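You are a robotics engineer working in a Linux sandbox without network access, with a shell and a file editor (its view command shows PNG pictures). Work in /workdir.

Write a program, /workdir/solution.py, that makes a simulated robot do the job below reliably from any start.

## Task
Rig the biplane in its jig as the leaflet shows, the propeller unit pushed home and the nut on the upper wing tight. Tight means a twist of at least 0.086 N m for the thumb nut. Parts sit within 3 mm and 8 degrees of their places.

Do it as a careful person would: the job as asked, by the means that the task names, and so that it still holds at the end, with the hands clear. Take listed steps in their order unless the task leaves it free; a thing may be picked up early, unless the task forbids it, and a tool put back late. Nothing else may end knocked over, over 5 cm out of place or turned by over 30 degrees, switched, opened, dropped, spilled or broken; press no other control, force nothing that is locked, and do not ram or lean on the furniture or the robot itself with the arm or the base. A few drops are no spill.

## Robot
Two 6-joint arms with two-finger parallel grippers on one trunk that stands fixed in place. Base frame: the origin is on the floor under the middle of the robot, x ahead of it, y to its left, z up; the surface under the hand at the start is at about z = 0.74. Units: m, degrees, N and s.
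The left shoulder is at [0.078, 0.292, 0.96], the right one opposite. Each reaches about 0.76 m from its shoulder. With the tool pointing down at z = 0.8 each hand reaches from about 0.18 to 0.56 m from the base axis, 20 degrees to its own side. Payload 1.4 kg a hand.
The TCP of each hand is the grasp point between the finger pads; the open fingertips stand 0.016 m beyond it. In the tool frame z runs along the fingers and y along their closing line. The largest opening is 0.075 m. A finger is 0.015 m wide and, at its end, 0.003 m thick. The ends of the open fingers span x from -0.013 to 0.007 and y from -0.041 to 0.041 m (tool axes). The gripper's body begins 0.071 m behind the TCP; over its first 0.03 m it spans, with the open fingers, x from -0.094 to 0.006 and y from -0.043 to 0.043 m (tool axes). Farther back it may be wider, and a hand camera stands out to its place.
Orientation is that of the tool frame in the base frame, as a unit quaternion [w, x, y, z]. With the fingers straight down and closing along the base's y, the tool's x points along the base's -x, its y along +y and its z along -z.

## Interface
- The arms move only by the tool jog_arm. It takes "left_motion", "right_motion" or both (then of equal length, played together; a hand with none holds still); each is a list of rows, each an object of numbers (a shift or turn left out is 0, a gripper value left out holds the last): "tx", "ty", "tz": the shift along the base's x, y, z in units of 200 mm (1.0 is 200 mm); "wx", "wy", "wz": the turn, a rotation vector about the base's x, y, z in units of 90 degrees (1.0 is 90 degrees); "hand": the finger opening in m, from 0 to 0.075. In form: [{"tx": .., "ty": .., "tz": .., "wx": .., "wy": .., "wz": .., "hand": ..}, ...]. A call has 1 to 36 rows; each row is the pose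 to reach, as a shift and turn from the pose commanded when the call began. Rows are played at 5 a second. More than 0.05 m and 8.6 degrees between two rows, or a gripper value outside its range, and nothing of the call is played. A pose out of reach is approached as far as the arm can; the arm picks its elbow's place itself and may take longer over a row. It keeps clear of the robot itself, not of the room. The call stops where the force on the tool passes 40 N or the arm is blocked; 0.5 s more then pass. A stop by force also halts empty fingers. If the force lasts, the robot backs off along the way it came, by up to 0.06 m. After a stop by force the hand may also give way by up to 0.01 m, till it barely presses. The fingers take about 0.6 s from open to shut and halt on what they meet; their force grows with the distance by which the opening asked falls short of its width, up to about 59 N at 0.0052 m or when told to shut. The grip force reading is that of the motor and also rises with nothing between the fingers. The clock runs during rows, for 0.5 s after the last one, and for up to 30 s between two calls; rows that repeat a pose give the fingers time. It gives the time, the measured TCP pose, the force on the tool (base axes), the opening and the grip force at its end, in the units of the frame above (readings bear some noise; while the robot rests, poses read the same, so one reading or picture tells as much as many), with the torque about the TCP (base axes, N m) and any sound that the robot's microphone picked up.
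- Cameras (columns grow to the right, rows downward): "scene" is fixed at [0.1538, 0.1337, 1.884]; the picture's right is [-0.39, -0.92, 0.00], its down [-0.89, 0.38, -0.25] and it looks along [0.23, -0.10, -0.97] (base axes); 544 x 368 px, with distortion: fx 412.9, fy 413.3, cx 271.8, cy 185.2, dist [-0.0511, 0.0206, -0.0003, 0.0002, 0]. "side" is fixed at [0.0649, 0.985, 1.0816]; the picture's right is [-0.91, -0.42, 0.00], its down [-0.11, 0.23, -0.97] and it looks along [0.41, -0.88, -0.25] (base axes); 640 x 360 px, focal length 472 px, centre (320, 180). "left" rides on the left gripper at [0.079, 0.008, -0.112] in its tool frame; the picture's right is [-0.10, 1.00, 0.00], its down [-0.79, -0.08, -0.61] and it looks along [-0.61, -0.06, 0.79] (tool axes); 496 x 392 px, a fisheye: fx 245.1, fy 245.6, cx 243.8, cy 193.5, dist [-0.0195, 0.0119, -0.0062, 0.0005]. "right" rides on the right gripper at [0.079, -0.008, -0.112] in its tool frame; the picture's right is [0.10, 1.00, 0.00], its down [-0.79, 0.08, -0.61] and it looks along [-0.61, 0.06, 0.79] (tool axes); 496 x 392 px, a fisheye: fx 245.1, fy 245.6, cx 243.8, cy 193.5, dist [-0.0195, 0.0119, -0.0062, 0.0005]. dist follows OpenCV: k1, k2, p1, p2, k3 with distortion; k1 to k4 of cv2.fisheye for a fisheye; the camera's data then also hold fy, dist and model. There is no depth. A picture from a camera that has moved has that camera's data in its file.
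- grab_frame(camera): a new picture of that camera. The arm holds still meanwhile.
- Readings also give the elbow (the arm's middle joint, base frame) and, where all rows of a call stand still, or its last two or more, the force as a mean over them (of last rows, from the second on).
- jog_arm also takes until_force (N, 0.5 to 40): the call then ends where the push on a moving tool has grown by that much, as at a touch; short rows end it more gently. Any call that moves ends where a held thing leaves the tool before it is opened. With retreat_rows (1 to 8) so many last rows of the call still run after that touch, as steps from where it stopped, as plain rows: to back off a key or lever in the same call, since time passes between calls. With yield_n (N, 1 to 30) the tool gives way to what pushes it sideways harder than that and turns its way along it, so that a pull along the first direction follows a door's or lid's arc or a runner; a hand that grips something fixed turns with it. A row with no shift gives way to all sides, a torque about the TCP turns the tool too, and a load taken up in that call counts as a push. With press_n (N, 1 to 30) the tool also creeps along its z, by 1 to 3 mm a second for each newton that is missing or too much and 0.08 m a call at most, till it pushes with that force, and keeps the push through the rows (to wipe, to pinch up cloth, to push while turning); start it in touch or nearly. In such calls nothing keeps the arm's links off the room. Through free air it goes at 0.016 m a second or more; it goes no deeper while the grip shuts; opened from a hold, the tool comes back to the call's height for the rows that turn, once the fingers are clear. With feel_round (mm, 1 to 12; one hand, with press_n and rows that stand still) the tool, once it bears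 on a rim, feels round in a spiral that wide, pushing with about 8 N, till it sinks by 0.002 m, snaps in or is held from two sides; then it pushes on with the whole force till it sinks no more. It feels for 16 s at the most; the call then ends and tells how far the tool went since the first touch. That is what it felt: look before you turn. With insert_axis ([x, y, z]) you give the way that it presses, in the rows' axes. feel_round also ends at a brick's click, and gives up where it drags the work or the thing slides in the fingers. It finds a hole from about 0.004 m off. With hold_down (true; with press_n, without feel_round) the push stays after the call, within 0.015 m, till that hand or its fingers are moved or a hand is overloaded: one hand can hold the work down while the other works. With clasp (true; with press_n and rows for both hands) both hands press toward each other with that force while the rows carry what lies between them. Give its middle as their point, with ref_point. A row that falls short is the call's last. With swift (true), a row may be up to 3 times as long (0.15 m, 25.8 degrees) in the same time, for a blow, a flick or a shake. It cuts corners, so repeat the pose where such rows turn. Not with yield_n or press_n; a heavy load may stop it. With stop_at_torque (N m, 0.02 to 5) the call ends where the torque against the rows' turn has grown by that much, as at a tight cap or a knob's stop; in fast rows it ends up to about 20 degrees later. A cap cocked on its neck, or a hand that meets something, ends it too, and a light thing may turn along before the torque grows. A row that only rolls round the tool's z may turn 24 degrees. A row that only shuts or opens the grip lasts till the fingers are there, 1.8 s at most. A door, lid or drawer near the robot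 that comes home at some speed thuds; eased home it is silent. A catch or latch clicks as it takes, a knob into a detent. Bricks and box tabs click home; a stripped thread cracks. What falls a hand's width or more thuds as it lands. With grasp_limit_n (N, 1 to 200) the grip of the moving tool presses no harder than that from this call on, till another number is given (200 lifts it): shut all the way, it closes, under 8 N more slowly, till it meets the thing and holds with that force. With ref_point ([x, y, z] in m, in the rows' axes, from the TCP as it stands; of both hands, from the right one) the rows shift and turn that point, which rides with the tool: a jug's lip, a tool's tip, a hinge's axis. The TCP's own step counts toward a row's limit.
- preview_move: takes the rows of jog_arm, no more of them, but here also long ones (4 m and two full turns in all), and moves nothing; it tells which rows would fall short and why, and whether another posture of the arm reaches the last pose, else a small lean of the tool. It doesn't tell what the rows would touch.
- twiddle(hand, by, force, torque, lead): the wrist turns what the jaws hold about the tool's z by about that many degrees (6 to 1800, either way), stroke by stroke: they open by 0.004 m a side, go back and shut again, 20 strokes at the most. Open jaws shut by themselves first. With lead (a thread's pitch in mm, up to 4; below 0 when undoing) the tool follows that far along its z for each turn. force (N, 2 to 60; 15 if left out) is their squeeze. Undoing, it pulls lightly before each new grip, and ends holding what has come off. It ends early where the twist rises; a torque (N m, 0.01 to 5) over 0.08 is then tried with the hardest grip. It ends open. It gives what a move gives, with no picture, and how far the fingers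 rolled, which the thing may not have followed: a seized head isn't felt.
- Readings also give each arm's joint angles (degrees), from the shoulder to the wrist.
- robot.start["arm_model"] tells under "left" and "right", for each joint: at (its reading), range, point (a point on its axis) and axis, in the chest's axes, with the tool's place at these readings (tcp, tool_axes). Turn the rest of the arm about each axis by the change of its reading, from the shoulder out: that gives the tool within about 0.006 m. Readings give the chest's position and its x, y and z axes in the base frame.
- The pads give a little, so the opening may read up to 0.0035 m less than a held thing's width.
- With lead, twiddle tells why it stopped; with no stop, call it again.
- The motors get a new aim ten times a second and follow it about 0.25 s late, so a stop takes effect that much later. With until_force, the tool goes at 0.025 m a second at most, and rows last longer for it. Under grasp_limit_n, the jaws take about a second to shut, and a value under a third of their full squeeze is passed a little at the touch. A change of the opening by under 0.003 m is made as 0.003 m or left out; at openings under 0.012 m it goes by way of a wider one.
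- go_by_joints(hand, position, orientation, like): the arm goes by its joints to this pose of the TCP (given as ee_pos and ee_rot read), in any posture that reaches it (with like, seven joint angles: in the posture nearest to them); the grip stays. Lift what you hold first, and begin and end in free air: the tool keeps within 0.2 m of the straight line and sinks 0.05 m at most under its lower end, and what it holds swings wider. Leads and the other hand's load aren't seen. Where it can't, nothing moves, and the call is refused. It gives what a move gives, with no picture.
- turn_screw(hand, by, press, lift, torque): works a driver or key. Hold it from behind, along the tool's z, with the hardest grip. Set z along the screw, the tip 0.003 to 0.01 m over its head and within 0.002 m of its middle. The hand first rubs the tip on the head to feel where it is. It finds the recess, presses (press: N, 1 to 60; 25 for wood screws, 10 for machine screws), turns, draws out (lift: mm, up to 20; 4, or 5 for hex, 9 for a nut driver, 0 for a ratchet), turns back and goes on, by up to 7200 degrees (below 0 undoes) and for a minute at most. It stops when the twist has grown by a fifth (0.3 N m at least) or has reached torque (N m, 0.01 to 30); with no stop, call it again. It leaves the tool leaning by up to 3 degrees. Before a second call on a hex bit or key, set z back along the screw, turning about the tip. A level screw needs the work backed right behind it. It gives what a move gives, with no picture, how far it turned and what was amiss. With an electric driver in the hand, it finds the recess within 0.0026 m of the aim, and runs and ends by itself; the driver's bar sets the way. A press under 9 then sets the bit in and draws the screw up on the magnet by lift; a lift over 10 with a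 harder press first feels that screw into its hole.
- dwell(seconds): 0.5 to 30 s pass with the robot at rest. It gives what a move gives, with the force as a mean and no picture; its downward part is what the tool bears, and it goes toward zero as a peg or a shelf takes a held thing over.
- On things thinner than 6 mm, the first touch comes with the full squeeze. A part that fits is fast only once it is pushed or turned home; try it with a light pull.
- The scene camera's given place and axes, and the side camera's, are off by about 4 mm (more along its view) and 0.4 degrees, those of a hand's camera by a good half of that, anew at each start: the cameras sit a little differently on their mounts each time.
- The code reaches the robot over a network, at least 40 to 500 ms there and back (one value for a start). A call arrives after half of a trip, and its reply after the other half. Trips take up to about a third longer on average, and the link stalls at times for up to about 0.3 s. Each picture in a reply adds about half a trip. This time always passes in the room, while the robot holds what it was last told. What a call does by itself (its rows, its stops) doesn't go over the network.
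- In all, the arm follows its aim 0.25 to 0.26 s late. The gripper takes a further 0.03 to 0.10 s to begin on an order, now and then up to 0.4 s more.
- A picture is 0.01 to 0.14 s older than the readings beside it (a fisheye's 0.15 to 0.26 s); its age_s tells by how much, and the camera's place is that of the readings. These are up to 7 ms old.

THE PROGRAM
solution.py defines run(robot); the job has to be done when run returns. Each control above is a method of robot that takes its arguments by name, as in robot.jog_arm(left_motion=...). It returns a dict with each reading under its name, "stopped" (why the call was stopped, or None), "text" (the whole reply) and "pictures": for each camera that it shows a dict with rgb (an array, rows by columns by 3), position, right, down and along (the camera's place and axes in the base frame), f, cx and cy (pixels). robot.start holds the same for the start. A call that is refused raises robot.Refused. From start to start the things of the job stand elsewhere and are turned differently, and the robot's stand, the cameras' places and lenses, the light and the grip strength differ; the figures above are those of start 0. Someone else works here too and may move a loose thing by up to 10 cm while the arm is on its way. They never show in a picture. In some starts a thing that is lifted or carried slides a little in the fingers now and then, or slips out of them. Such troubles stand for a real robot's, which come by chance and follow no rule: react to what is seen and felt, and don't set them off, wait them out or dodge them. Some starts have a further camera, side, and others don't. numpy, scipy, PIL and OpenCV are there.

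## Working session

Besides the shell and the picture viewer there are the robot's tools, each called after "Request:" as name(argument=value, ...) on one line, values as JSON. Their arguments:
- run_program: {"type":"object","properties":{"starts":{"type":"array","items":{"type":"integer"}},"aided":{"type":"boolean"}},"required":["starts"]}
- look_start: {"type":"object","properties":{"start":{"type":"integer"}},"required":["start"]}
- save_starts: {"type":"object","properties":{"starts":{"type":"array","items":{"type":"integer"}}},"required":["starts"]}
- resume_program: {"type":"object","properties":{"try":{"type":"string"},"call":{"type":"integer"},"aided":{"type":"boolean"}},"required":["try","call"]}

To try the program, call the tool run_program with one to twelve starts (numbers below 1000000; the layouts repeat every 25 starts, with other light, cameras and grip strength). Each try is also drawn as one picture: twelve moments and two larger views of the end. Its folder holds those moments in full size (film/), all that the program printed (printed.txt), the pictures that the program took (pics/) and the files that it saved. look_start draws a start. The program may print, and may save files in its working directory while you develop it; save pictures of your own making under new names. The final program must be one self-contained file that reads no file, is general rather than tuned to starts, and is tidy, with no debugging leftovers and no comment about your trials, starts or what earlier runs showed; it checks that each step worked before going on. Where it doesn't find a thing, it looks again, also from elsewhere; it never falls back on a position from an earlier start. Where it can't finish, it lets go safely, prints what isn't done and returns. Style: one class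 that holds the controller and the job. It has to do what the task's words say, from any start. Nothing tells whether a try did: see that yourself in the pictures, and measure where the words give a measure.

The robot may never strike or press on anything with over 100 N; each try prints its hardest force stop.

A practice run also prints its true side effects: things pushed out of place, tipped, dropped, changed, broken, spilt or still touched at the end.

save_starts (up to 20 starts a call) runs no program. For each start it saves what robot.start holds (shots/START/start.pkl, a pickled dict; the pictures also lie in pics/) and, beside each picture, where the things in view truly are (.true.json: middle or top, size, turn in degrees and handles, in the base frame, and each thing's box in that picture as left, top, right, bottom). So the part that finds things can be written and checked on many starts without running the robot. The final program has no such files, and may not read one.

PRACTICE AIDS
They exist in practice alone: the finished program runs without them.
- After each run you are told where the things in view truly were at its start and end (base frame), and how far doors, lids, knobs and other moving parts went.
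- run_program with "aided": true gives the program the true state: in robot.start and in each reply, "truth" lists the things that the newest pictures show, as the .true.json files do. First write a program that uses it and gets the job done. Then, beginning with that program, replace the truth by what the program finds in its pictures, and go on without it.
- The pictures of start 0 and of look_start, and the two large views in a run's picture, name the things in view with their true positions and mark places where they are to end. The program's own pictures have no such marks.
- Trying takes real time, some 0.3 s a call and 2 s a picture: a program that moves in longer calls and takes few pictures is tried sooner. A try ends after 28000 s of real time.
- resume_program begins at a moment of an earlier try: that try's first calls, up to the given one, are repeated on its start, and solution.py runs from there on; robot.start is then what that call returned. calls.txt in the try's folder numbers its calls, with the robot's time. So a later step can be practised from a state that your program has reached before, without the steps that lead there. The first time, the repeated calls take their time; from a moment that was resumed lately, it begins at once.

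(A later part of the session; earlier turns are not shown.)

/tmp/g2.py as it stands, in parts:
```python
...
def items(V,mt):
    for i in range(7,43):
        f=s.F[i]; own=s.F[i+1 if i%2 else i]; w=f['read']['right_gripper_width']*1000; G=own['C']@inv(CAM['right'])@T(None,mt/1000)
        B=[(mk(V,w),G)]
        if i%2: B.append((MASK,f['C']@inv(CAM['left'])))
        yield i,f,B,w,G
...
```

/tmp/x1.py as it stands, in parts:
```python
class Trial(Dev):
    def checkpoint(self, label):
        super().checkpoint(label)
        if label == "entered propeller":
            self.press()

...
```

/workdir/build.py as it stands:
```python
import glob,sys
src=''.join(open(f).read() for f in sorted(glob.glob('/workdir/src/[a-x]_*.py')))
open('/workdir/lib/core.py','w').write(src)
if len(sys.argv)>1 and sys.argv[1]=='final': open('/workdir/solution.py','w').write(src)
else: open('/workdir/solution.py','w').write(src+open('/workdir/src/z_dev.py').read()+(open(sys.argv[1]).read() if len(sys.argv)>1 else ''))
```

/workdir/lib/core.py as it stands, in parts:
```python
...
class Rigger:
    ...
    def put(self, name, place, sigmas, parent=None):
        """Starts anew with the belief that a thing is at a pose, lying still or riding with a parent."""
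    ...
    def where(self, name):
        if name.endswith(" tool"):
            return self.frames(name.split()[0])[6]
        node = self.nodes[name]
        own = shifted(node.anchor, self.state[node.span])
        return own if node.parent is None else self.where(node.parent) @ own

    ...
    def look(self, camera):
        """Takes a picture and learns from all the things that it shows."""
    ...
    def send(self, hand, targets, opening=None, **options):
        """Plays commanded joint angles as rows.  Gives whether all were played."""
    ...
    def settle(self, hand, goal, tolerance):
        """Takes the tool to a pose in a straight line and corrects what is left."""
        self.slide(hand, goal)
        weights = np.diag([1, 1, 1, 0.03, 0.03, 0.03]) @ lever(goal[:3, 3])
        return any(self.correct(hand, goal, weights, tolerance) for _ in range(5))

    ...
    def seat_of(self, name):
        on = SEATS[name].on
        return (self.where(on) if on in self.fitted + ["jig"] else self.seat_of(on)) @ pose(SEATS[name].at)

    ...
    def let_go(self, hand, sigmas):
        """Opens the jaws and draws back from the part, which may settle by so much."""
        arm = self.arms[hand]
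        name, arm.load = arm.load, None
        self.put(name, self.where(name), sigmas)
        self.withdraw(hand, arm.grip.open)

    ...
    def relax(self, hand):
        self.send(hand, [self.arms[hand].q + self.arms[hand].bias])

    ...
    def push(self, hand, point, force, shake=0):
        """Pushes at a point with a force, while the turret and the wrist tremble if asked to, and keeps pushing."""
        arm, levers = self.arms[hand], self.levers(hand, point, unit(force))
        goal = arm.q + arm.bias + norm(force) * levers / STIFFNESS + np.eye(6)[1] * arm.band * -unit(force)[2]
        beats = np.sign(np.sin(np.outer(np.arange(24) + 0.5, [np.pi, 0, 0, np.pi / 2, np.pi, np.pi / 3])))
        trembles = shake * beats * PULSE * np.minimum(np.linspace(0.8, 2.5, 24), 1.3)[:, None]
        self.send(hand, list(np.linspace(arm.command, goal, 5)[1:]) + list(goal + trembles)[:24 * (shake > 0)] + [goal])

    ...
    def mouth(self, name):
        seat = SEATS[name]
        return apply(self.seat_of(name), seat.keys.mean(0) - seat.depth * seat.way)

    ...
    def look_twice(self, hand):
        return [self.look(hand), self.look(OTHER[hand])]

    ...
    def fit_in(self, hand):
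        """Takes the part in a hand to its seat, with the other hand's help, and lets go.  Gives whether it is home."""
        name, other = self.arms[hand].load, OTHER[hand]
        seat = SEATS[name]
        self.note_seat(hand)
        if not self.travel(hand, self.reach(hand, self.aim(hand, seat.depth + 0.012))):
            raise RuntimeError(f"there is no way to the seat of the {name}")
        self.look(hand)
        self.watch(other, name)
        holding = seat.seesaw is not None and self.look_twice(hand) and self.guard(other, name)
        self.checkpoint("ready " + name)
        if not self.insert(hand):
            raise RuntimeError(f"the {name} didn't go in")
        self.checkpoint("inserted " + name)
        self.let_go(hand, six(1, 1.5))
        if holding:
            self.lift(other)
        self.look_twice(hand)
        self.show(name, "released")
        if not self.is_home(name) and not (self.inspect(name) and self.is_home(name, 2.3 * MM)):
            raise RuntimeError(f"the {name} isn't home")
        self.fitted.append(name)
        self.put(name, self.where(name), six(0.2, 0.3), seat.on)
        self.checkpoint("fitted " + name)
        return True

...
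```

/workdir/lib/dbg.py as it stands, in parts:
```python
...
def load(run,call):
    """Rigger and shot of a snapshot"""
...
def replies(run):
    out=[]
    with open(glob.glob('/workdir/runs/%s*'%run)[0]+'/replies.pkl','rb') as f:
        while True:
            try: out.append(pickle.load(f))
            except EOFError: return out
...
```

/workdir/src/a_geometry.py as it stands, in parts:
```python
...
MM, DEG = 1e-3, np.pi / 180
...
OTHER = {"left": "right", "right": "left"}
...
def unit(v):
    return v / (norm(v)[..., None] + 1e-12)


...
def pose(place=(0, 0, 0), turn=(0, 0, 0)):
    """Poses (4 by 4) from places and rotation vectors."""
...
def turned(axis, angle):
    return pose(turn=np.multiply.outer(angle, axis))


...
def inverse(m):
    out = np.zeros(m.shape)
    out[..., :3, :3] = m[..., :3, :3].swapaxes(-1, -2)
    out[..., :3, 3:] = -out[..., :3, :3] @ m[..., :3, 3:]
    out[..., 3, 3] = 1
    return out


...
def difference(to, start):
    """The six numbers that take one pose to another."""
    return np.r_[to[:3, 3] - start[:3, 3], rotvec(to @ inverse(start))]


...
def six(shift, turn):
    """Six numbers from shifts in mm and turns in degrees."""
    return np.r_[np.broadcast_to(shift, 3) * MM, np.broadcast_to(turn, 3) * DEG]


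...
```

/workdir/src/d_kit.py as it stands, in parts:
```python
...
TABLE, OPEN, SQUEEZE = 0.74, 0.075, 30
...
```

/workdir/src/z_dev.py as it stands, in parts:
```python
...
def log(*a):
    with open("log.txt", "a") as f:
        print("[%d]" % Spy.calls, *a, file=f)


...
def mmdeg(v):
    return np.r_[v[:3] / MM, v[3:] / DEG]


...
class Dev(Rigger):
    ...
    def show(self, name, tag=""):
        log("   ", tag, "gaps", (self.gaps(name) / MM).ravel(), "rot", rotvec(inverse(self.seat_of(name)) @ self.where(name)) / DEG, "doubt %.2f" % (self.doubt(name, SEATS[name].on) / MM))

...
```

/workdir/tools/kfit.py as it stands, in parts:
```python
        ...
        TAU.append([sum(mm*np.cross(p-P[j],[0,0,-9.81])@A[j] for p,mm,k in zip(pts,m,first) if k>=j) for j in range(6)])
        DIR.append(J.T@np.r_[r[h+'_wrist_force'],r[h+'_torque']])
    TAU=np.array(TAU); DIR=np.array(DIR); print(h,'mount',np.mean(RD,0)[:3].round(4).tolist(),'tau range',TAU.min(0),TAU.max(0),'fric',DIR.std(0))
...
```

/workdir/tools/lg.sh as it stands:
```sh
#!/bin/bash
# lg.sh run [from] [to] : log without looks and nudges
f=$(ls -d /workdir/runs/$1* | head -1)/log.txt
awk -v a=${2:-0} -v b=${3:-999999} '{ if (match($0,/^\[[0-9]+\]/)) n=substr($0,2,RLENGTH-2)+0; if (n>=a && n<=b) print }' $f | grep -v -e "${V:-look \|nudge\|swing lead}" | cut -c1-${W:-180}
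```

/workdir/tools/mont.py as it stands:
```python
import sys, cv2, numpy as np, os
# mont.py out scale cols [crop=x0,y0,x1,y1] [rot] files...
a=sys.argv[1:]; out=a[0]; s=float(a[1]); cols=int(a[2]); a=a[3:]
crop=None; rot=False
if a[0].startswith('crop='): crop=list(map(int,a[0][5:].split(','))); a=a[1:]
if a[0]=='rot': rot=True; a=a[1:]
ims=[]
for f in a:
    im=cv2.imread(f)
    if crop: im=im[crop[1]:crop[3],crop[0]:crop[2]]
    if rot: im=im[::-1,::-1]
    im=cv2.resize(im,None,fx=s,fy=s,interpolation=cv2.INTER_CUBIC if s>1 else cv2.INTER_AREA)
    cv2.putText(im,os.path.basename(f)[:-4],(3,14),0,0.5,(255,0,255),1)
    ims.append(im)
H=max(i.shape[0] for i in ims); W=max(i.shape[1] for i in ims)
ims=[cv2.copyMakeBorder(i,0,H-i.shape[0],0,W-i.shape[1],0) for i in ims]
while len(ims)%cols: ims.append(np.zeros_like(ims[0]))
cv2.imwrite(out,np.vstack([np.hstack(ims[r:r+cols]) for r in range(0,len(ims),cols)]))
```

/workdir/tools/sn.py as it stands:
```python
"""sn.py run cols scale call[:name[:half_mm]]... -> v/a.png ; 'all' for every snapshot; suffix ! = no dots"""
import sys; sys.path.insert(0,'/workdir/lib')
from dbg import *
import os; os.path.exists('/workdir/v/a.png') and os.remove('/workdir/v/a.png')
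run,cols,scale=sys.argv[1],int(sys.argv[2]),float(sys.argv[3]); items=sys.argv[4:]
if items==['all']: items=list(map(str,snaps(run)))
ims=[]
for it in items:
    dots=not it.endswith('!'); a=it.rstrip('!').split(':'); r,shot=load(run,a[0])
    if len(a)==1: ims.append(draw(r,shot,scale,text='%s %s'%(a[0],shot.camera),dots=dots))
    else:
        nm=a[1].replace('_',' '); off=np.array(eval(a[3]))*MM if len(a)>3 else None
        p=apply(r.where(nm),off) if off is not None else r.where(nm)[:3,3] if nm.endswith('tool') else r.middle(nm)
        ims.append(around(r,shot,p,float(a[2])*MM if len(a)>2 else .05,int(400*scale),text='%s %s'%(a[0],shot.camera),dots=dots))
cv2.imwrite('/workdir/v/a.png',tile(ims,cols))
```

```bash
cd /workdir && grep -c SOUND runs/028*/log.txt; V='look \|nudge\|swing lead\|refit' tools/lg.sh 028 325 386 | cut -c1-130; python3 -c "
import json,glob
f=sorted(glob.glob('shots/9/pics/*scene*.true.json'))[0]
t=json.load(open(f))
for x in (t if isinstance(t,list) else t.get('things',t)):
    if 'prop' in str(x)[:80] or 'fusel' in str(x)[:80]: print(x)
"; python3 tools/sn.py 028 2 4 399:propeller:45! 400:propeller:45! 399:propeller:45 400:propeller:45
```

```text
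0
[325]     shaken gaps [-4.62 -0.58 -0.86 -4.77 -0.59 -0.59] rot [ 1.29 -3.42  0.71] doubt 1.08
[325] MARK entered propeller clock 600.1
[328]     now gaps [-1.12 -0.12 -2.03 -1.37 -0.12 -2.01] rot [ 0.09 -1.8   1.2 ] doubt 0.49
[328]      gaps [ 0.84  1.1   3.07  1.06 -0.65  0.69] rot [-0.09  1.58 -1.17] doubt 0.61
[331]     now gaps [-2.08 -2.39 -2.41 -2.25 -2.39 -2.42] rot [-0.03 -1.19  0.83] doubt 0.46
[331]      gaps [ 0.91  0.9   2.59  1.14 -0.82  0.15] rot [ 0.05  1.62 -1.14] doubt 0.52
[334]     now gaps [-2.6  -0.02 -0.96 -2.71 -0.03 -0.78] rot [0.85 0.23 0.5 ] doubt 0.57
[334]      gaps [ 0.4   0.3   0.99  0.51 -0.37  0.05] rot [-0.39  0.63 -0.48] doubt 0.76
[334] MARK level clock 607.5
[335] force 4 [-1.5, -0.2, 0.3] lag [-0.53  0.15 -0.51 -3.39 -1.92 -0.05]
[338]     now gaps [-0.32  0.09 -0.39 -0.38  0.09 -0.19] rot [ 0.97 -0.38  0.29] doubt 0.46
[338]      gaps [0.5  0.49 1.21 0.6  0.05 0.3 ] rot [-0.41  0.6  -0.34] doubt 0.57
[341]     now gaps [-2.64 -0.62 -0.94 -2.69 -0.62 -0.8 ] rot [0.66 0.17 0.23] doubt 0.42
[341]      gaps [0.51 0.36 1.12 0.6  0.06 0.28] rot [-0.32  0.56 -0.23] doubt 0.48
[344]     now gaps [-3.61 -0.69 -1.   -3.64 -0.69 -0.88] rot [0.57 0.44 0.17] doubt 0.40
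[344]      gaps [0.52 0.22 1.02 0.61 0.02 0.22] rot [-0.3   0.53 -0.17] doubt 0.44
[344] MARK level clock 615.4
[345] force 8 [-7.2, -1.3, 1.0] lag [-1.2   0.09 -1.08 -6.96 -3.93 -0.13]
[348]     now gaps [-0.55 -0.32 -0.74 -0.58 -0.32 -0.59] rot [ 0.73 -0.81  0.15] doubt 0.56
[348]      gaps [0.77 0.36 1.72 0.92 0.05 0.39] rot [-0.41  0.89 -0.25] doubt 0.76
[351]     now gaps [-2.22 -0.19 -0.94 -2.27 -0.19 -0.82] rot [ 0.61 -0.2   0.25] doubt 0.45
[351]      gaps [0.66 0.41 1.49 0.79 0.23 0.36] rot [-0.3   0.75 -0.15] doubt 0.56
[354]     now gaps [-3.94 -0.24 -1.07 -4.   -0.24 -0.96] rot [0.54 0.36 0.27] doubt 0.43
[354]      gaps [0.67 0.31 1.26 0.78 0.19 0.29] rot [-0.27  0.65 -0.11] doubt 0.48
[357]     now gaps [-5.08 -0.46 -1.17 -5.14 -0.46 -1.07] rot [0.47 0.69 0.29] doubt 0.42
[357]      gaps [0.66 0.19 1.06 0.75 0.09 0.2 ] rot [-0.29  0.58 -0.1 ] doubt 0.44
[360]     now gaps [-5.69  0.09 -1.06 -5.71  0.09 -0.93] rot [0.61 0.92 0.1 ] doubt 0.41
[360]      gaps [0.63 0.13 0.9  0.71 0.08 0.14] rot [-0.28  0.5  -0.07] doubt 0.41
[360] MARK level clock 627.5
[361] force 12 [-10.7, -2.4, 2.3] lag [ -1.9    0.    -1.59 -10.49  -5.73  -0.26]
[364]     now gaps [-0.41 -0.61 -0.91 -0.47 -0.61 -0.49] rot [ 2.02 -1.05  0.26] doubt 0.55
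[364]      gaps [ 0.66  0.31  1.95  0.83 -0.1   0.31] rot [-1.7   1.1  -0.45] doubt 0.74
[367]     now gaps [-2.92 -0.58 -1.29 -3.01 -0.58 -0.94] rot [ 1.69 -0.4   0.43] doubt 0.46
[367]      gaps [ 0.61  0.21  1.74  0.77 -0.29  0.15] rot [-1.42  1.06 -0.48] doubt 0.56
[370]     now gaps [-4.58 -0.28 -1.54 -4.7  -0.28 -1.22] rot [1.55 0.13 0.56] doubt 0.44
[370]      gaps [ 0.62  0.12  1.5   0.77 -0.34  0.04] rot [-1.26  0.97 -0.45] doubt 0.48
[373]     now gaps [-5.84  0.02 -0.83 -5.9   0.02 -0.64] rot [0.86 1.2  0.29] doubt 0.66
[373]      gaps [0.38 0.11 0.69 0.43 0.05 0.24] rot [-0.55  0.3  -0.1 ] doubt 0.91
[373] MARK level clock 637.8
[374] force 16 [-13.6, -0.7, 4.4] lag [ -2.59  -0.08  -2.14 -14.33  -7.92  -0.44]
[377]     now gaps [-0.57 -0.53 -0.87 -0.58 -0.54 -0.54] rot [ 1.58 -1.16  0.02] doubt 0.55
[377]      gaps [0.66 0.19 2.09 0.84 0.16 0.41] rot [-1.41  1.12 -0.17] doubt 0.74
[380]     now gaps [-3.07 -0.32 -1.25 -3.14 -0.33 -0.94] rot [ 1.49 -0.4   0.34] doubt 0.47
[380]      gaps [ 0.63  0.24  1.83  0.8  -0.03  0.25] rot [-1.19  1.06 -0.31] doubt 0.56
[383]     now gaps [-4.44 -0.5  -1.32 -4.51 -0.51 -1.06] rot [ 1.26 -0.01  0.33] doubt 0.43
[383]      gaps [ 0.65  0.1   1.58  0.81 -0.14  0.13] rot [-1.09  0.97 -0.28] doubt 0.48
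[386]     now gaps [-6.67  0.06 -0.63 -6.69  0.06 -0.56] rot [0.32 1.35 0.07] doubt 0.59
[386]      gaps [ 0.57 -0.05  0.54  0.61  0.12  0.19] rot [-0.11  0.23  0.1 ] doubt 0.76
[386] MARK level clock 648.3
{'name': 'fuselage', 'centre': [0.547, 0.071, 0.775], 'size': [0.07, 0.193, 0.101], 'yaw': -98.0, 'tilt': 15, 'foot_top_z': [0.7, 0.85], 'box': [268, 143, 329, 165]}
{'name': 'propeller unit', 'centre': [0.411, -0.4, 0.771], 'size': [0.096, 0.048, 0.022], 'yaw': -90.0, 'tilt': 0, 'foot_top_z': [0.76, 0.782], 'box': [266, 290, 282, 321]}
```

View /workdir/v/a.png

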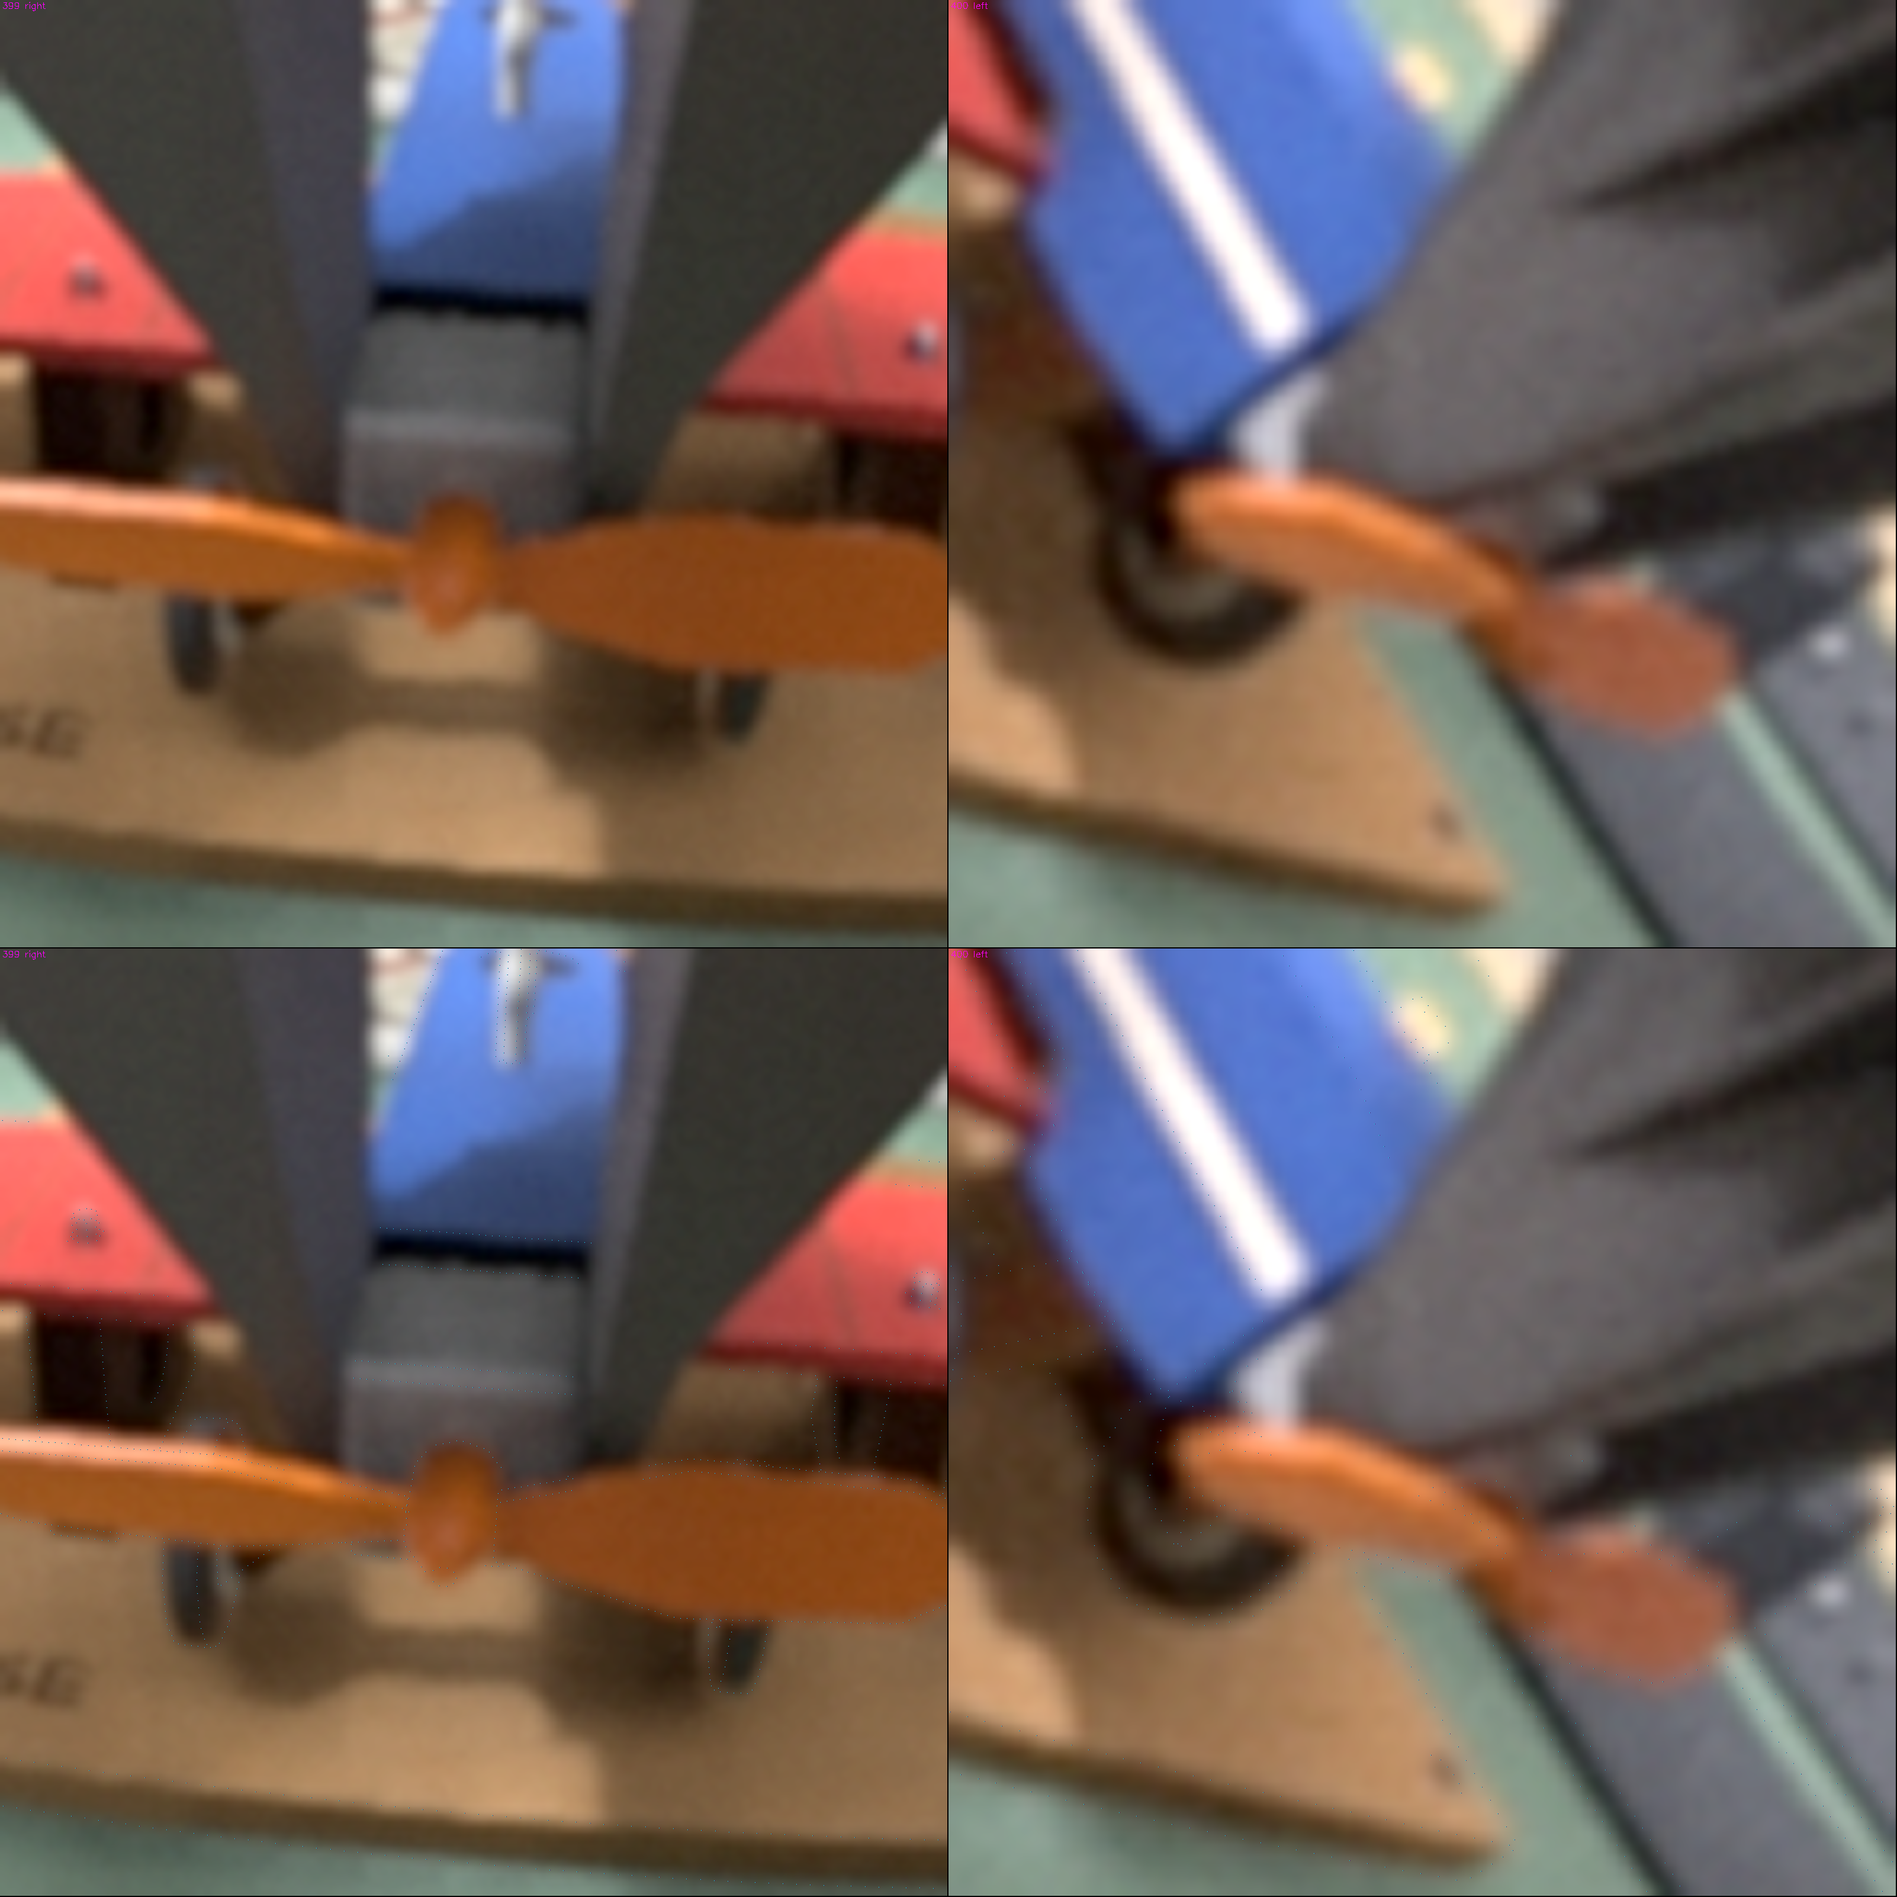

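```bash
cd /workdir && cat > /tmp/x3.py <<'EOF'


class Trial(Dev):
    def trial(self, resumed):
        hand, name = "right", "propeller"
        log("tool in prop", mmdeg(difference(inverse(self.where(name)) @ self.where(hand + " tool"), turned(Y, np.pi))))
        self.let_go(hand, six(1, 1.5))
        self.look_twice(hand)
        self.show(name, "released"); self.show("fuselage")
        grip = pose(np.array([-11, 0, 1]) * MM) @ turned(Y, (180 - 35) * DEG) @ pose(-9 * MM * Z)
        for back in (0.03, 0.016, 0):
            self.settle(hand, self.where(name) @ grip @ pose(-back * Z), 1 * MM)
            self.look_twice(hand)
        arm = self.arms[hand]
        self.send(hand, [arm.command] * 7, 0, grasp_limit_n=SQUEEZE)
        self.put(name, self.where(name), six(1, 1), hand + " tool")
        arm.load = name
        self.look_twice(hand)
        self.show(name, "gripped"); self.show("fuselage")
        self.checkpoint("regripped")
        for force in (6, -2, 12, -2, 18, -2, 24, -2, 30, -2):
            self.push(hand, self.mouth(name), force * self.seat_of(name)[:3, :3] @ unit(np.array([1, 0, -0.2 * np.sign(force)])))
            log("force", force, self.robot.last[hand + "_wrist_force"], "lag", (self.arms[hand].command - self.arms[hand].q) / DEG)
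            self.look(OTHER[hand])
            self.relax(hand)
            self.look_twice(hand)
            self.show(name, "now"); self.show("fuselage")
EOF
python3 build.py /tmp/x3.py; ls runs/028*/marks; echo "028_start9 400" > resume.txt; tail -2 runs/028*/calls.txt
```

```text
0272.pkl
0325.pkl
0334.pkl
0344.pkl
0360.pkl
0373.pkl
0386.pkl
0396.pkl
0400.pkl
399 662.3 s grab_frame
400 662.9 s grab_frame
```

Request:
resume_program(try="028_start9", call=400)

```text
start 9: the program ran to its end; ended at 747 s after 82 calls; force stops 0; side effects: biplane nose on the floor; picture: runs/029_start9/film.png
truly, at the start (base frame, m): lower wing middle [0.395, 0.27, 0.76], turned -90.0 degrees; upper wing middle [0.477, 0.27, 0.757], turned -90.0 degrees; tailplane middle [0.557, 0.27, 0.756], turned -90.0 degrees; fuselage middle [0.547, 0.071, 0.775], turned -98.0 degrees; wing strut middle [0.537, -0.364, 0.775], turned -90.0 degrees; wing strut middle [0.537, -0.4, 0.775], turned -90.0 degrees; wing pylon middle [0.615, -0.305, 0.751], turned -146.0 degrees; tail fin middle [0.542, -0.436, 0.77], turned -90.0 degrees; propeller unit middle [0.411, -0.4, 0.771], turned -90.0 degrees; thumb nut middle [0.56, -0.174, 0.746], turned 9.0 degrees; mailing box lid flap middle [0.3, -0.581, 0.741], turned to 0.0 degrees (shut 90.0, open 0.0); mailing box left lid wing middle [0.191, -0.671, 0.741], turned to 0.0 degrees (shut 90.0, open 0.0); mailing box lid middle [0.3, -0.673, 0.741], turned to 0.0 degrees (shut 90.0, open 0.0); mailing box right lid wing middle [0.409, -0.671, 0.741], turned to 0.0 degrees (shut 90.0, open 0.0); mailing box left back ear middle [0.181, -0.771, 0.741], turned to 0.0 degrees (shut 90.0, open 0.0); mailing box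 back wall middle [0.3, -0.77, 0.741], turned to -0.0 degrees (shut 90.0, open 0.0)
truly, at the end (base frame, m): lower wing middle [0.465, -0.035, 0.79], turned -90.0 degrees; upper wing middle [0.477, 0.27, 0.757], turned -90.0 degrees; tailplane middle [0.582, -0.035, 0.814], turned -90.0 degrees; fuselage middle [0.504, -0.035, 0.802], turned -90.0 degrees; wing strut middle [0.537, -0.364, 0.775], turned -90.0 degrees; wing strut middle [0.537, -0.4, 0.775], turned -90.0 degrees; wing pylon middle [0.615, -0.305, 0.751], turned -146.0 degrees; tail fin middle [0.586, -0.035, 0.829], turned -90.0 degrees; propeller unit middle [0.493, -0.1, 0.011], turned -100.0 degrees; thumb nut middle [0.56, -0.174, 0.746], turned 9.0 degrees; biplane leaflet middle [0.722, -0.015, 0.885], turned -90.0 degrees
truly, parts that move: mailing box lid flap turns from 90 (shut) to 0 (open) degrees: 0 at the start, 0 to 0 on the way, 0 at the end; mailing box left lid wing turns from 90 (shut) to 0 (open) degrees: 0 at the start, 0 to 0 on the way, 0 at the end; mailing box lid turns from 90 (shut) to 0 (open) degrees: 0 at the start, 0 to 0 on the way, 0 at the end; mailing box right lid wing turns from 90 (shut) to 0 (open) degrees: 0 at the start, 0 to 0 on the way, 0 at the end; mailing box left back ear turns from 90 (shut) to 0 (open) degrees: 0 at the start, 0 to 0 on the way, 0 at the end; mailing box back wall turns from 90 (shut) to 0 (open) degrees: -0 at the start, -0 to -0 on the way, -0 at the end; mailing box right back ear turns from 90 (shut) to 0 (open) degrees: 0 at the start, 0 to 0 on the way, 0 at the end
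```

```bash
cd /workdir && V='look \|nudge\|swing lead\|refit' tools/lg.sh 029 | cut -c1-130 | head -60
```

```text
[400] tool in prop [-14.92   0.11   8.02   0.34 -22.67  -0.35]
[401] SOUND ['heard: thud, thud']
[402] STOP jog_arm out of reach
[405]     released gaps [-0.52 -0.32 -0.06 -0.54 -0.32 -0.09] rot [-0.16 -1.28  0.1 ] doubt 2.28
[405]      gaps [ 0.73  0.21  0.25  0.77 -0.   -0.13] rot [-0.28  0.25 -0.18] doubt 0.60
[406] STOP jog_arm out of reach
[408] STOP jog_arm out of reach
[410] STOP jog_arm out of reach
[412] STOP jog_arm out of reach
[414] STOP jog_arm out of reach
[416] STOP jog_arm out of reach
[417] settle right False [139.67  -7.82 108.23   7.48 -45.86 -13.49] in 12
[423] settle right True [-0.07  0.49  0.62  0.07  0.09 -0.25] in 4
[427] settle right True [-0.22 -0.57  0.45  0.2   0.2  -0.49] in 2
[432]     gripped gaps [-0.99  0.62  0.46 -1.02  0.62  0.42] rot [-0.19 -0.95  0.14] doubt 2.02
[432]      gaps [ 0.82 -0.02 -0.13  0.82 -0.03 -0.14] rot [-0.29  0.01 -0.04] doubt 0.39
[432] MARK regripped clock 700.5
[433] force 6 [-5.6, 0.4, 1.4] lag [-1.   -0.1  -0.81 -4.46 -2.76 -0.07]
[437]     now gaps [1.55 2.09 2.13 1.55 2.09 2.15] rot [ 0.1  -1.68  0.02] doubt 2.02
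[437]      gaps [ 0.82 -0.   -0.16  0.82 -0.03 -0.17] rot [-0.25  0.   -0.05] doubt 0.38
[438] force -2 [1.3, 1.2, -0.5] lag [0.17 0.46 0.35 1.51 0.85 0.21]
[442]     now gaps [-0.41  1.84  0.97 -0.45  1.84  0.97] rot [-0.   -1.12  0.2 ] doubt 2.03
[442]      gaps [ 0.76 -0.02 -0.18  0.76 -0.04 -0.19] rot [-0.24  0.01 -0.04] doubt 0.37
[443] force 12 [-11.2, -0.5, 1.4] lag [-2.02 -0.28 -1.63 -9.51 -5.72 -0.4 ]
[447]     now gaps [1.59 2.87 2.1  1.57 2.87 2.16] rot [ 0.24 -1.72  0.1 ] doubt 2.03
[447]      gaps [ 0.75  0.01 -0.13  0.76 -0.01 -0.18] rot [-0.21  0.03 -0.04] doubt 0.36
[448] force -2 [0.9, 0.1, 0.5] lag [0.16 0.47 0.38 1.44 0.86 0.25]
[452]     now gaps [-0.73  2.21  0.86 -0.79  2.21  0.87] rot [ 0.06 -1.11  0.27] doubt 2.03
[452]      gaps [ 0.73  0.03 -0.17  0.73  0.01 -0.2 ] rot [-0.2   0.02 -0.04] doubt 0.36
[453] force 18 [-15.2, 0.4, 3.5] lag [ -3.07  -0.49  -2.45 -14.43  -8.7   -0.63]
[457]     now gaps [1.59 3.47 2.29 1.55 3.47 2.36] rot [ 0.31 -1.85  0.15] doubt 2.04
[457]      gaps [ 0.79  0.05 -0.14  0.8   0.04 -0.19] rot [-0.18  0.04 -0.02] doubt 0.35
[458] force -2 [0.9, 0.3, 1.2] lag [0.13 0.47 0.35 1.28 0.86 0.27]
[462]     now gaps [-0.86  2.5   0.91 -0.93  2.5   0.92] rot [ 0.09 -1.26  0.32] doubt 2.04
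[462]      gaps [ 0.75  0.05 -0.15  0.76  0.04 -0.22] rot [-0.21  0.05 -0.03] doubt 0.35
[463] force 24 [-21.2, 1.4, 3.8] lag [ -4.17  -0.72  -3.2  -19.33 -11.56  -0.85]
[467]     now gaps [1.55 3.55 2.44 1.51 3.55 2.5 ] rot [ 0.28 -2.11  0.19] doubt 2.05
[467]      gaps [ 0.82  0.08 -0.11  0.83  0.08 -0.21] rot [-0.2   0.07 -0.03] doubt 0.35
[468] force -2 [-0.2, 0.4, 0.5] lag [0.1  0.47 0.31 1.36 0.92 0.16]
[472]     now gaps [-0.83  2.97  1.28 -0.91  2.97  1.32] rot [ 0.19 -1.49  0.37] doubt 2.05
[472]      gaps [ 0.79  0.11 -0.19  0.8   0.05 -0.26] rot [-0.23  0.04 -0.06] doubt 0.35
[473] force 30 [-26.6, 2.2, 5.3] lag [ -5.19  -0.92  -3.95 -24.24 -14.54  -1.04]
[477]     now gaps [1.61 4.18 2.71 1.51 4.18 2.78] rot [ 0.31 -2.32  0.48] doubt 2.05
[477]      gaps [ 0.79  0.14 -0.1   0.8   0.07 -0.23] rot [-0.22  0.08 -0.07] doubt 0.35
[478] force -2 [1.4, -0.3, 0.3] lag [0.1  0.48 0.34 1.16 0.84 0.3 ]
[482]     now gaps [-1.07  3.27  1.34 -1.21  3.27  1.35] rot [ 0.08 -1.58  0.65] doubt 2.06
[482]      gaps [ 0.76  0.14 -0.18  0.77  0.03 -0.26] rot [-0.25  0.05 -0.1 ] doubt 0.35
[482] MARK end clock 746.2
```

```bash
cd /workdir && python3 - <<'EOF'
import pickle
def load(f):
    g=open(f,'rb'); out=[]
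    while True:
        try: out.append(pickle.load(g))
        except EOFError: return out
a=load('runs/028_start9/replies.pkl'); b=load('runs/029_start9/replies.pkl')
for n,k,kw,r in a[-4:]+b[:3]:
    if k=='grab_frame': continue
    print(n,k,len(kw.get('right_motion',[])),{x:round(y,4) for x,y in kw.get('right_motion',[{}])[-1].items()},r['stopped'],[r.get('right_'+x) for x in ('ee_pos','joint angles','gripper_width','finger_force','wrist_force')])
print(b[1][3]['text'][:300])
EOF
ls runs/029_start9/film; python3 tools/sn.py 029 2 1 404! 405!; python3 -c "
from PIL import Image
im=Image.open('/workdir/v/a.png'); print(im.size)"
```

```text
397 jog_arm 9 {'tx': 0.68, 'ty': 0.016, 'tz': 0.2913, 'wx': 0.0667, 'wy': -0.3343, 'wz': -0.1225, 'hand': 0.0} None [[0.402, -0.0434, 0.8063], [38.8, 36.6, 0.0, 96.3, 32.1, 104.5, 39.2], 0.0212, 26.2, [-21.3, 0.7, 4.2]]
398 jog_arm 4 {'tx': -0.6263, 'ty': -0.0015, 'tz': -0.2863, 'wx': -0.0596, 'wy': 0.3085, 'wz': 0.1096, 'hand': 0.0} None [[0.3956, -0.0465, 0.8059], [39.0, 36.3, 0.0, 96.9, 33.0, 104.2, 38.5], 0.0212, 26.6, [0.0, -0.2, 0.3]]
401 jog_arm 3 {'tx': -0.0322, 'ty': -0.0153, 'tz': -0.0027, 'wx': -0.0081, 'wy': 0.0123, 'wz': 0.01, 'hand': 0.038} None [[0.2714, -0.0408, 0.7524], [45.8, 46.5, 0.0, 96.2, 46.7, 89.0, 36.4], 0.0384, 0.1, [1.3, -1.1, 0.9]]
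402 jog_arm 11 {'tx': -0.6113, 'ty': 0.0364, 'tz': -0.12, 'wx': -0.0501, 'wy': 0.3063, 'wz': 0.1043, 'hand': 0.038} None [[0.2272, -0.0339, 0.7268], [49.6, 54.2, 0.0, 93.1, 50.2, 82.5, 32.9], 0.0384, 0.0, [3.3, -2.8, 1.9]]
403 go_by_joints 0 {} None [[0.2282, -0.0329, 0.7268], [49.5, 54.2, 0.0, 92.9, 50.1, 82.4, 32.8], 0.0384, 0.0, [1.8, 0.5, 1.0]]
clock: 666.0
left_ee_pos: [0.3631, 0.1, 0.8886]
left_ee_rot: [0.284, 0.125, 0.792, -0.526]
left_wrist_force: [0.7, 1.0, -0.2]
left_torque: [0.02, 0.06, -0.01]
left_gripper_width: 0.0752
left_finger_force: 0.1
left_joint angles: [9.0, 15.8, 0.0, 145.7, -39.4, 32.5, 24.9]
left_elbow: [0.1508, 0.2861, 
00_539s.png
01_567s.png
02_567s.png
03_599s.png
04_631s.png
05_631s.png
06_665s.png
07_665s.png
08_701s.png
09_740s.png
10_740s.png
11_747s.png
(996, 394)
```

View /workdir/v/a.png

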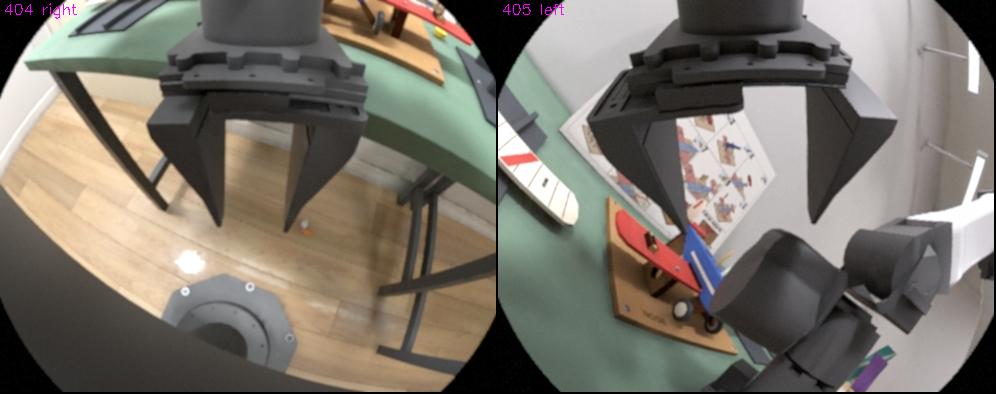

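```bash
cd /workdir && paste <(sed -n '322,402p' runs/028*/calls.txt) <(sed -n '322,402p' runs/029*/calls.txt) | awk 'NR%6==0 || NR>72'; python3 tools/mont.py v/a.png 0.5 3 runs/029_start9/film/04_631s.png runs/029_start9/film/05_631s.png runs/029_start9/film/06_665s.png
```

```text
327 603.4 s grab_frame	327 603.5 s grab_frame
333 607.6 s grab_frame	333 607.7 s grab_frame
339 613.3 s jog_arm	339 613.4 s jog_arm
345 618.0 s jog_arm	345 618.1 s jog_arm
351 621.9 s grab_frame	351 622.0 s grab_frame
357 626.1 s grab_frame	357 626.2 s grab_frame
363 631.5 s grab_frame	363 631.6 s grab_frame
369 635.8 s grab_frame	369 635.9 s grab_frame
375 642.0 s jog_arm	375 642.0 s jog_arm
381 646.3 s jog_arm	381 646.4 s jog_arm
387 651.1 s jog_arm	387 651.2 s jog_arm
393 655.4 s grab_frame	393 655.5 s grab_frame
394 657.0 s jog_arm	394 657.0 s jog_arm
395 657.0 s grab_frame	395 657.1 s grab_frame
396 657.7 s grab_frame	396 657.8 s grab_frame
397 660.6 s jog_arm	397 661.2 s jog_arm
398 662.2 s jog_arm	398 662.6 s jog_arm
399 662.3 s grab_frame	399 662.7 s grab_frame
400 662.9 s grab_frame	400 663.3 s grab_frame
	401 665.0 s jog_arm
	402 666.0 s jog_arm
```

View /workdir/v/a.png

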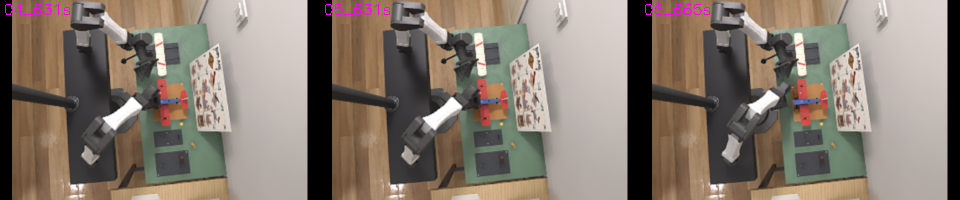

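```bash
cd /workdir && python3 - <<'EOF'
s=open('/tmp/x3.py').read()
s=s.replace('''        self.let_go(hand, six(1, 1.5))
''','''        self.push(hand, self.mouth(name), 6 * self.seat_of(name)[:3, :3] @ unit(np.array([1, 0, -0.25])))
        self.relax(hand)
        self.look_twice(hand)
        self.show(name, "pushed"); self.show("fuselage")
        self.let_go(hand, six(1, 1.5))
''').replace('''        grip = pose''','''        self.checkpoint("released")
        grip = pose''')
open('/tmp/x3.py','w').write(s)
EOF
python3 build.py /tmp/x3.py; echo "028_start9 344" > resume.txt
```

```text
(no output)
```

Request:
resume_program(try="028_start9", call=344)

```text
start 9: the program ran to its end; ended at 688 s after 76 calls; force stops 0; side effects: biplane nose is still touched; picture: runs/030_start9/film.png
truly, at the start (base frame, m): lower wing middle [0.395, 0.27, 0.76], turned -90.0 degrees; upper wing middle [0.477, 0.27, 0.757], turned -90.0 degrees; tailplane middle [0.557, 0.27, 0.756], turned -90.0 degrees; fuselage middle [0.547, 0.071, 0.775], turned -98.0 degrees; wing strut middle [0.537, -0.364, 0.775], turned -90.0 degrees; wing strut middle [0.537, -0.4, 0.775], turned -90.0 degrees; wing pylon middle [0.615, -0.305, 0.751], turned -146.0 degrees; tail fin middle [0.542, -0.436, 0.77], turned -90.0 degrees; propeller unit middle [0.411, -0.4, 0.771], turned -90.0 degrees; thumb nut middle [0.56, -0.174, 0.746], turned 9.0 degrees; mailing box lid flap middle [0.3, -0.581, 0.741], turned to 0.0 degrees (shut 90.0, open 0.0); mailing box left lid wing middle [0.191, -0.671, 0.741], turned to 0.0 degrees (shut 90.0, open 0.0); mailing box lid middle [0.3, -0.673, 0.741], turned to 0.0 degrees (shut 90.0, open 0.0); mailing box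 right lid wing middle [0.409, -0.671, 0.741], turned to 0.0 degrees (shut 90.0, open 0.0); mailing box left back ear middle [0.181, -0.771, 0.741], turned to 0.0 degrees (shut 90.0, open 0.0); mailing box back wall middle [0.3, -0.77, 0.741], turned to -0.0 degrees (shut 90.0, open 0.0)
truly, at the end (base frame, m): lower wing middle [0.465, -0.035, 0.791], turned -90.0 degrees; upper wing middle [0.477, 0.27, 0.757], turned -90.0 degrees; tailplane middle [0.581, -0.035, 0.815], turned -90.0 degrees; fuselage middle [0.504, -0.035, 0.803], turned -90.0 degrees; wing strut middle [0.537, -0.364, 0.775], turned -90.0 degrees; wing strut middle [0.537, -0.4, 0.775], turned -90.0 degrees; wing pylon middle [0.615, -0.305, 0.751], turned -146.0 degrees; tail fin middle [0.586, -0.035, 0.829], turned -90.0 degrees; propeller unit middle [0.398, -0.034, 0.801], turned -90.0 degrees; thumb nut middle [0.56, -0.174, 0.746], turned 9.0 degrees; biplane leaflet middle [0.722, -0.015, 0.885], turned -90.0 degrees
truly, parts that move: mailing box lid flap turns from 90 (shut) to 0 (open) degrees: 0 at the start, 0 to 0 on the way, 0 at the end; mailing box left lid wing turns from 90 (shut) to 0 (open) degrees: 0 at the start, 0 to 0 on the way, 0 at the end; mailing box lid turns from 90 (shut) to 0 (open) degrees: 0 at the start, 0 to 0 on the way, 0 at the end; mailing box right lid wing turns from 90 (shut) to 0 (open) degrees: 0 at the start, 0 to 0 on the way, 0 at the end; mailing box left back ear turns from 90 (shut) to 0 (open) degrees: 0 at the start, 0 to 0 on the way, 0 at the end; mailing box back wall turns from 90 (shut) to 0 (open) degrees: -0 at the start, -0 to -0 on the way, -0 at the end; mailing box right back ear turns from 90 (shut) to 0 (open) degrees: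 0 at the start, 0 to 0 on the way, 0 at the end
```

```bash
cd /workdir && V='look \|nudge\|swing lead\|refit' tools/lg.sh 030 | cut -c1-110 | head -60
```

```text
[344] tool in prop [-15.09   0.14   8.15   0.18 -22.94  -0.31]
[348]     pushed gaps [-0.58 -0.37 -0.97 -0.64 -0.38 -0.7 ] rot [ 1.29 -0.78  0.25] doubt 0.56
[348]      gaps [0.68 0.44 1.77 0.83 0.09 0.37] rot [-0.83  0.93 -0.32] doubt 0.76
[352]     released gaps [-1.57  0.3  -0.84 -1.34  0.3  -0.69] rot [ 0.67 -2.74 -1.13] doubt 0.77
[352]      gaps [ 0.71 -0.28 -0.15  0.66  0.36  0.23] rot [-0.5  -0.25  0.36] doubt 0.61
[352] MARK released clock 623.4
[354] settle right True [-0.18 -0.41  0.15 -0.04  0.16  0.32] in 2
[361] settle right True [-0.16 -0.48 -0.02  0.54  0.47 -0.64] in 5
[365] settle right True [-0.4  -0.13  0.05  0.11  0.05 -0.04] in 2
[370]     gripped gaps [-1.44  1.14 -0.49 -1.52  1.14 -0.47] rot [ 0.1  -3.21  0.38] doubt 0.68
[370]      gaps [ 0.53 -0.25 -0.22  0.49 -0.09  0.07] rot [-0.48 -0.2   0.05] doubt 0.39
[370] MARK regripped clock 644.3
[371] force 6 [-4.2, -1.1, 0.3] lag [-0.99 -0.09 -0.86 -4.72 -2.63 -0.13]
[375]     now gaps [-0.51  0.83 -0.18 -0.58  0.83 -0.17] rot [ 0.09 -3.45  0.31] doubt 0.54
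[375]      gaps [ 0.63 -0.07  0.04  0.6   0.    0.29] rot [-0.4  -0.16  0.  ] doubt 0.38
[376] force -2 [0.2, -0.7, 0.6] lag [0.18 0.41 0.43 1.26 1.12 0.15]
[380]     now gaps [-1.59  0.33 -0.71 -1.69  0.33 -0.72] rot [-0.03 -3.1   0.52] doubt 0.48
[380]      gaps [ 0.45 -0.14 -0.11  0.41 -0.14  0.18] rot [-0.44 -0.19 -0.06] doubt 0.36
[381] force 12 [-9.5, -0.1, 0.4] lag [-1.98 -0.37 -1.59 -9.32 -5.69 -0.34]
[385]     now gaps [-0.92  0.57 -0.4  -1.04  0.57 -0.36] rot [ 0.22 -3.16  0.6 ] doubt 0.70
[385]      gaps [ 0.57 -0.01  0.08  0.54 -0.03  0.31] rot [-0.36 -0.16 -0.05] doubt 0.36
[386] force -2 [0.8, -1.0, 0.4] lag [0.18 0.41 0.38 1.31 1.12 0.25]
[390]     now gaps [-1.99  0.18 -1.   -2.13  0.18 -0.99] rot [ 0.05 -2.75  0.66] doubt 0.55
[390]      gaps [ 0.47 -0.13 -0.11  0.42 -0.15  0.3 ] rot [-0.41 -0.27 -0.06] doubt 0.35
[391] force 18 [-13.3, 0.0, 0.9] lag [ -3.04  -0.63  -2.35 -13.98  -8.5   -0.51]
[395]     now gaps [0.36 0.68 0.01 0.26 0.68 0.07] rot [ 0.31 -2.84  0.47] doubt 0.50
[395]      gaps [ 0.59  0.02 -0.1   0.56 -0.02  0.23] rot [-0.34 -0.22 -0.07] doubt 0.35
[396] force -2 [-0.8, 0.3, 0.6] lag [0.12 0.38 0.38 1.42 1.08 0.26]
[400]     now gaps [-1.1   0.42 -0.61 -1.2   0.42 -0.59] rot [ 0.09 -2.04  0.45] doubt 0.46
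[400]      gaps [ 0.61  0.02 -0.23  0.55 -0.09  0.27] rot [-0.35 -0.33 -0.11] doubt 0.35
[401] force 24 [-18.7, 1.2, 2.9] lag [ -4.06  -0.78  -3.25 -18.95 -11.64  -0.51]
[405]     now gaps [0.79 0.58 0.32 0.69 0.57 0.35] rot [ 0.15 -2.25  0.5 ] doubt 0.45
[405]      gaps [ 0.67  0.2  -0.19  0.62  0.04  0.22] rot [-0.28 -0.27 -0.14] doubt 0.34
[406] force -2 [0.9, 0.3, 1.3] lag [0.15 0.41 0.41 1.61 1.19 0.2 ]
[410]     now gaps [0.25 0.5  0.17 0.14 0.5  0.16] rot [-0.01 -1.81  0.54] doubt 0.43
[410]      gaps [ 0.67  0.25 -0.23  0.63  0.04  0.16] rot [-0.26 -0.26 -0.17] doubt 0.34
[411] force 30 [-24.8, 2.8, 3.4] lag [ -5.23  -1.05  -3.94 -24.16 -14.44  -0.76]
[415]     now gaps [0.8  0.34 0.36 0.67 0.33 0.32] rot [-0.18 -1.92  0.64] doubt 0.43
[415]      gaps [ 0.72  0.33 -0.13  0.69  0.12  0.15] rot [-0.24 -0.19 -0.17] doubt 0.34
[416] force -2 [0.7, 1.8, 1.5] lag [0.1  0.42 0.38 1.57 1.21 0.18]
[420]     now gaps [ 0.12  0.41  0.11 -0.01  0.41  0.07] rot [-0.19 -1.57  0.65] doubt 0.42
[420]      gaps [ 0.73  0.37 -0.19  0.7   0.09  0.09] rot [-0.26 -0.19 -0.21] doubt 0.34
[420] MARK end clock 687.6
```

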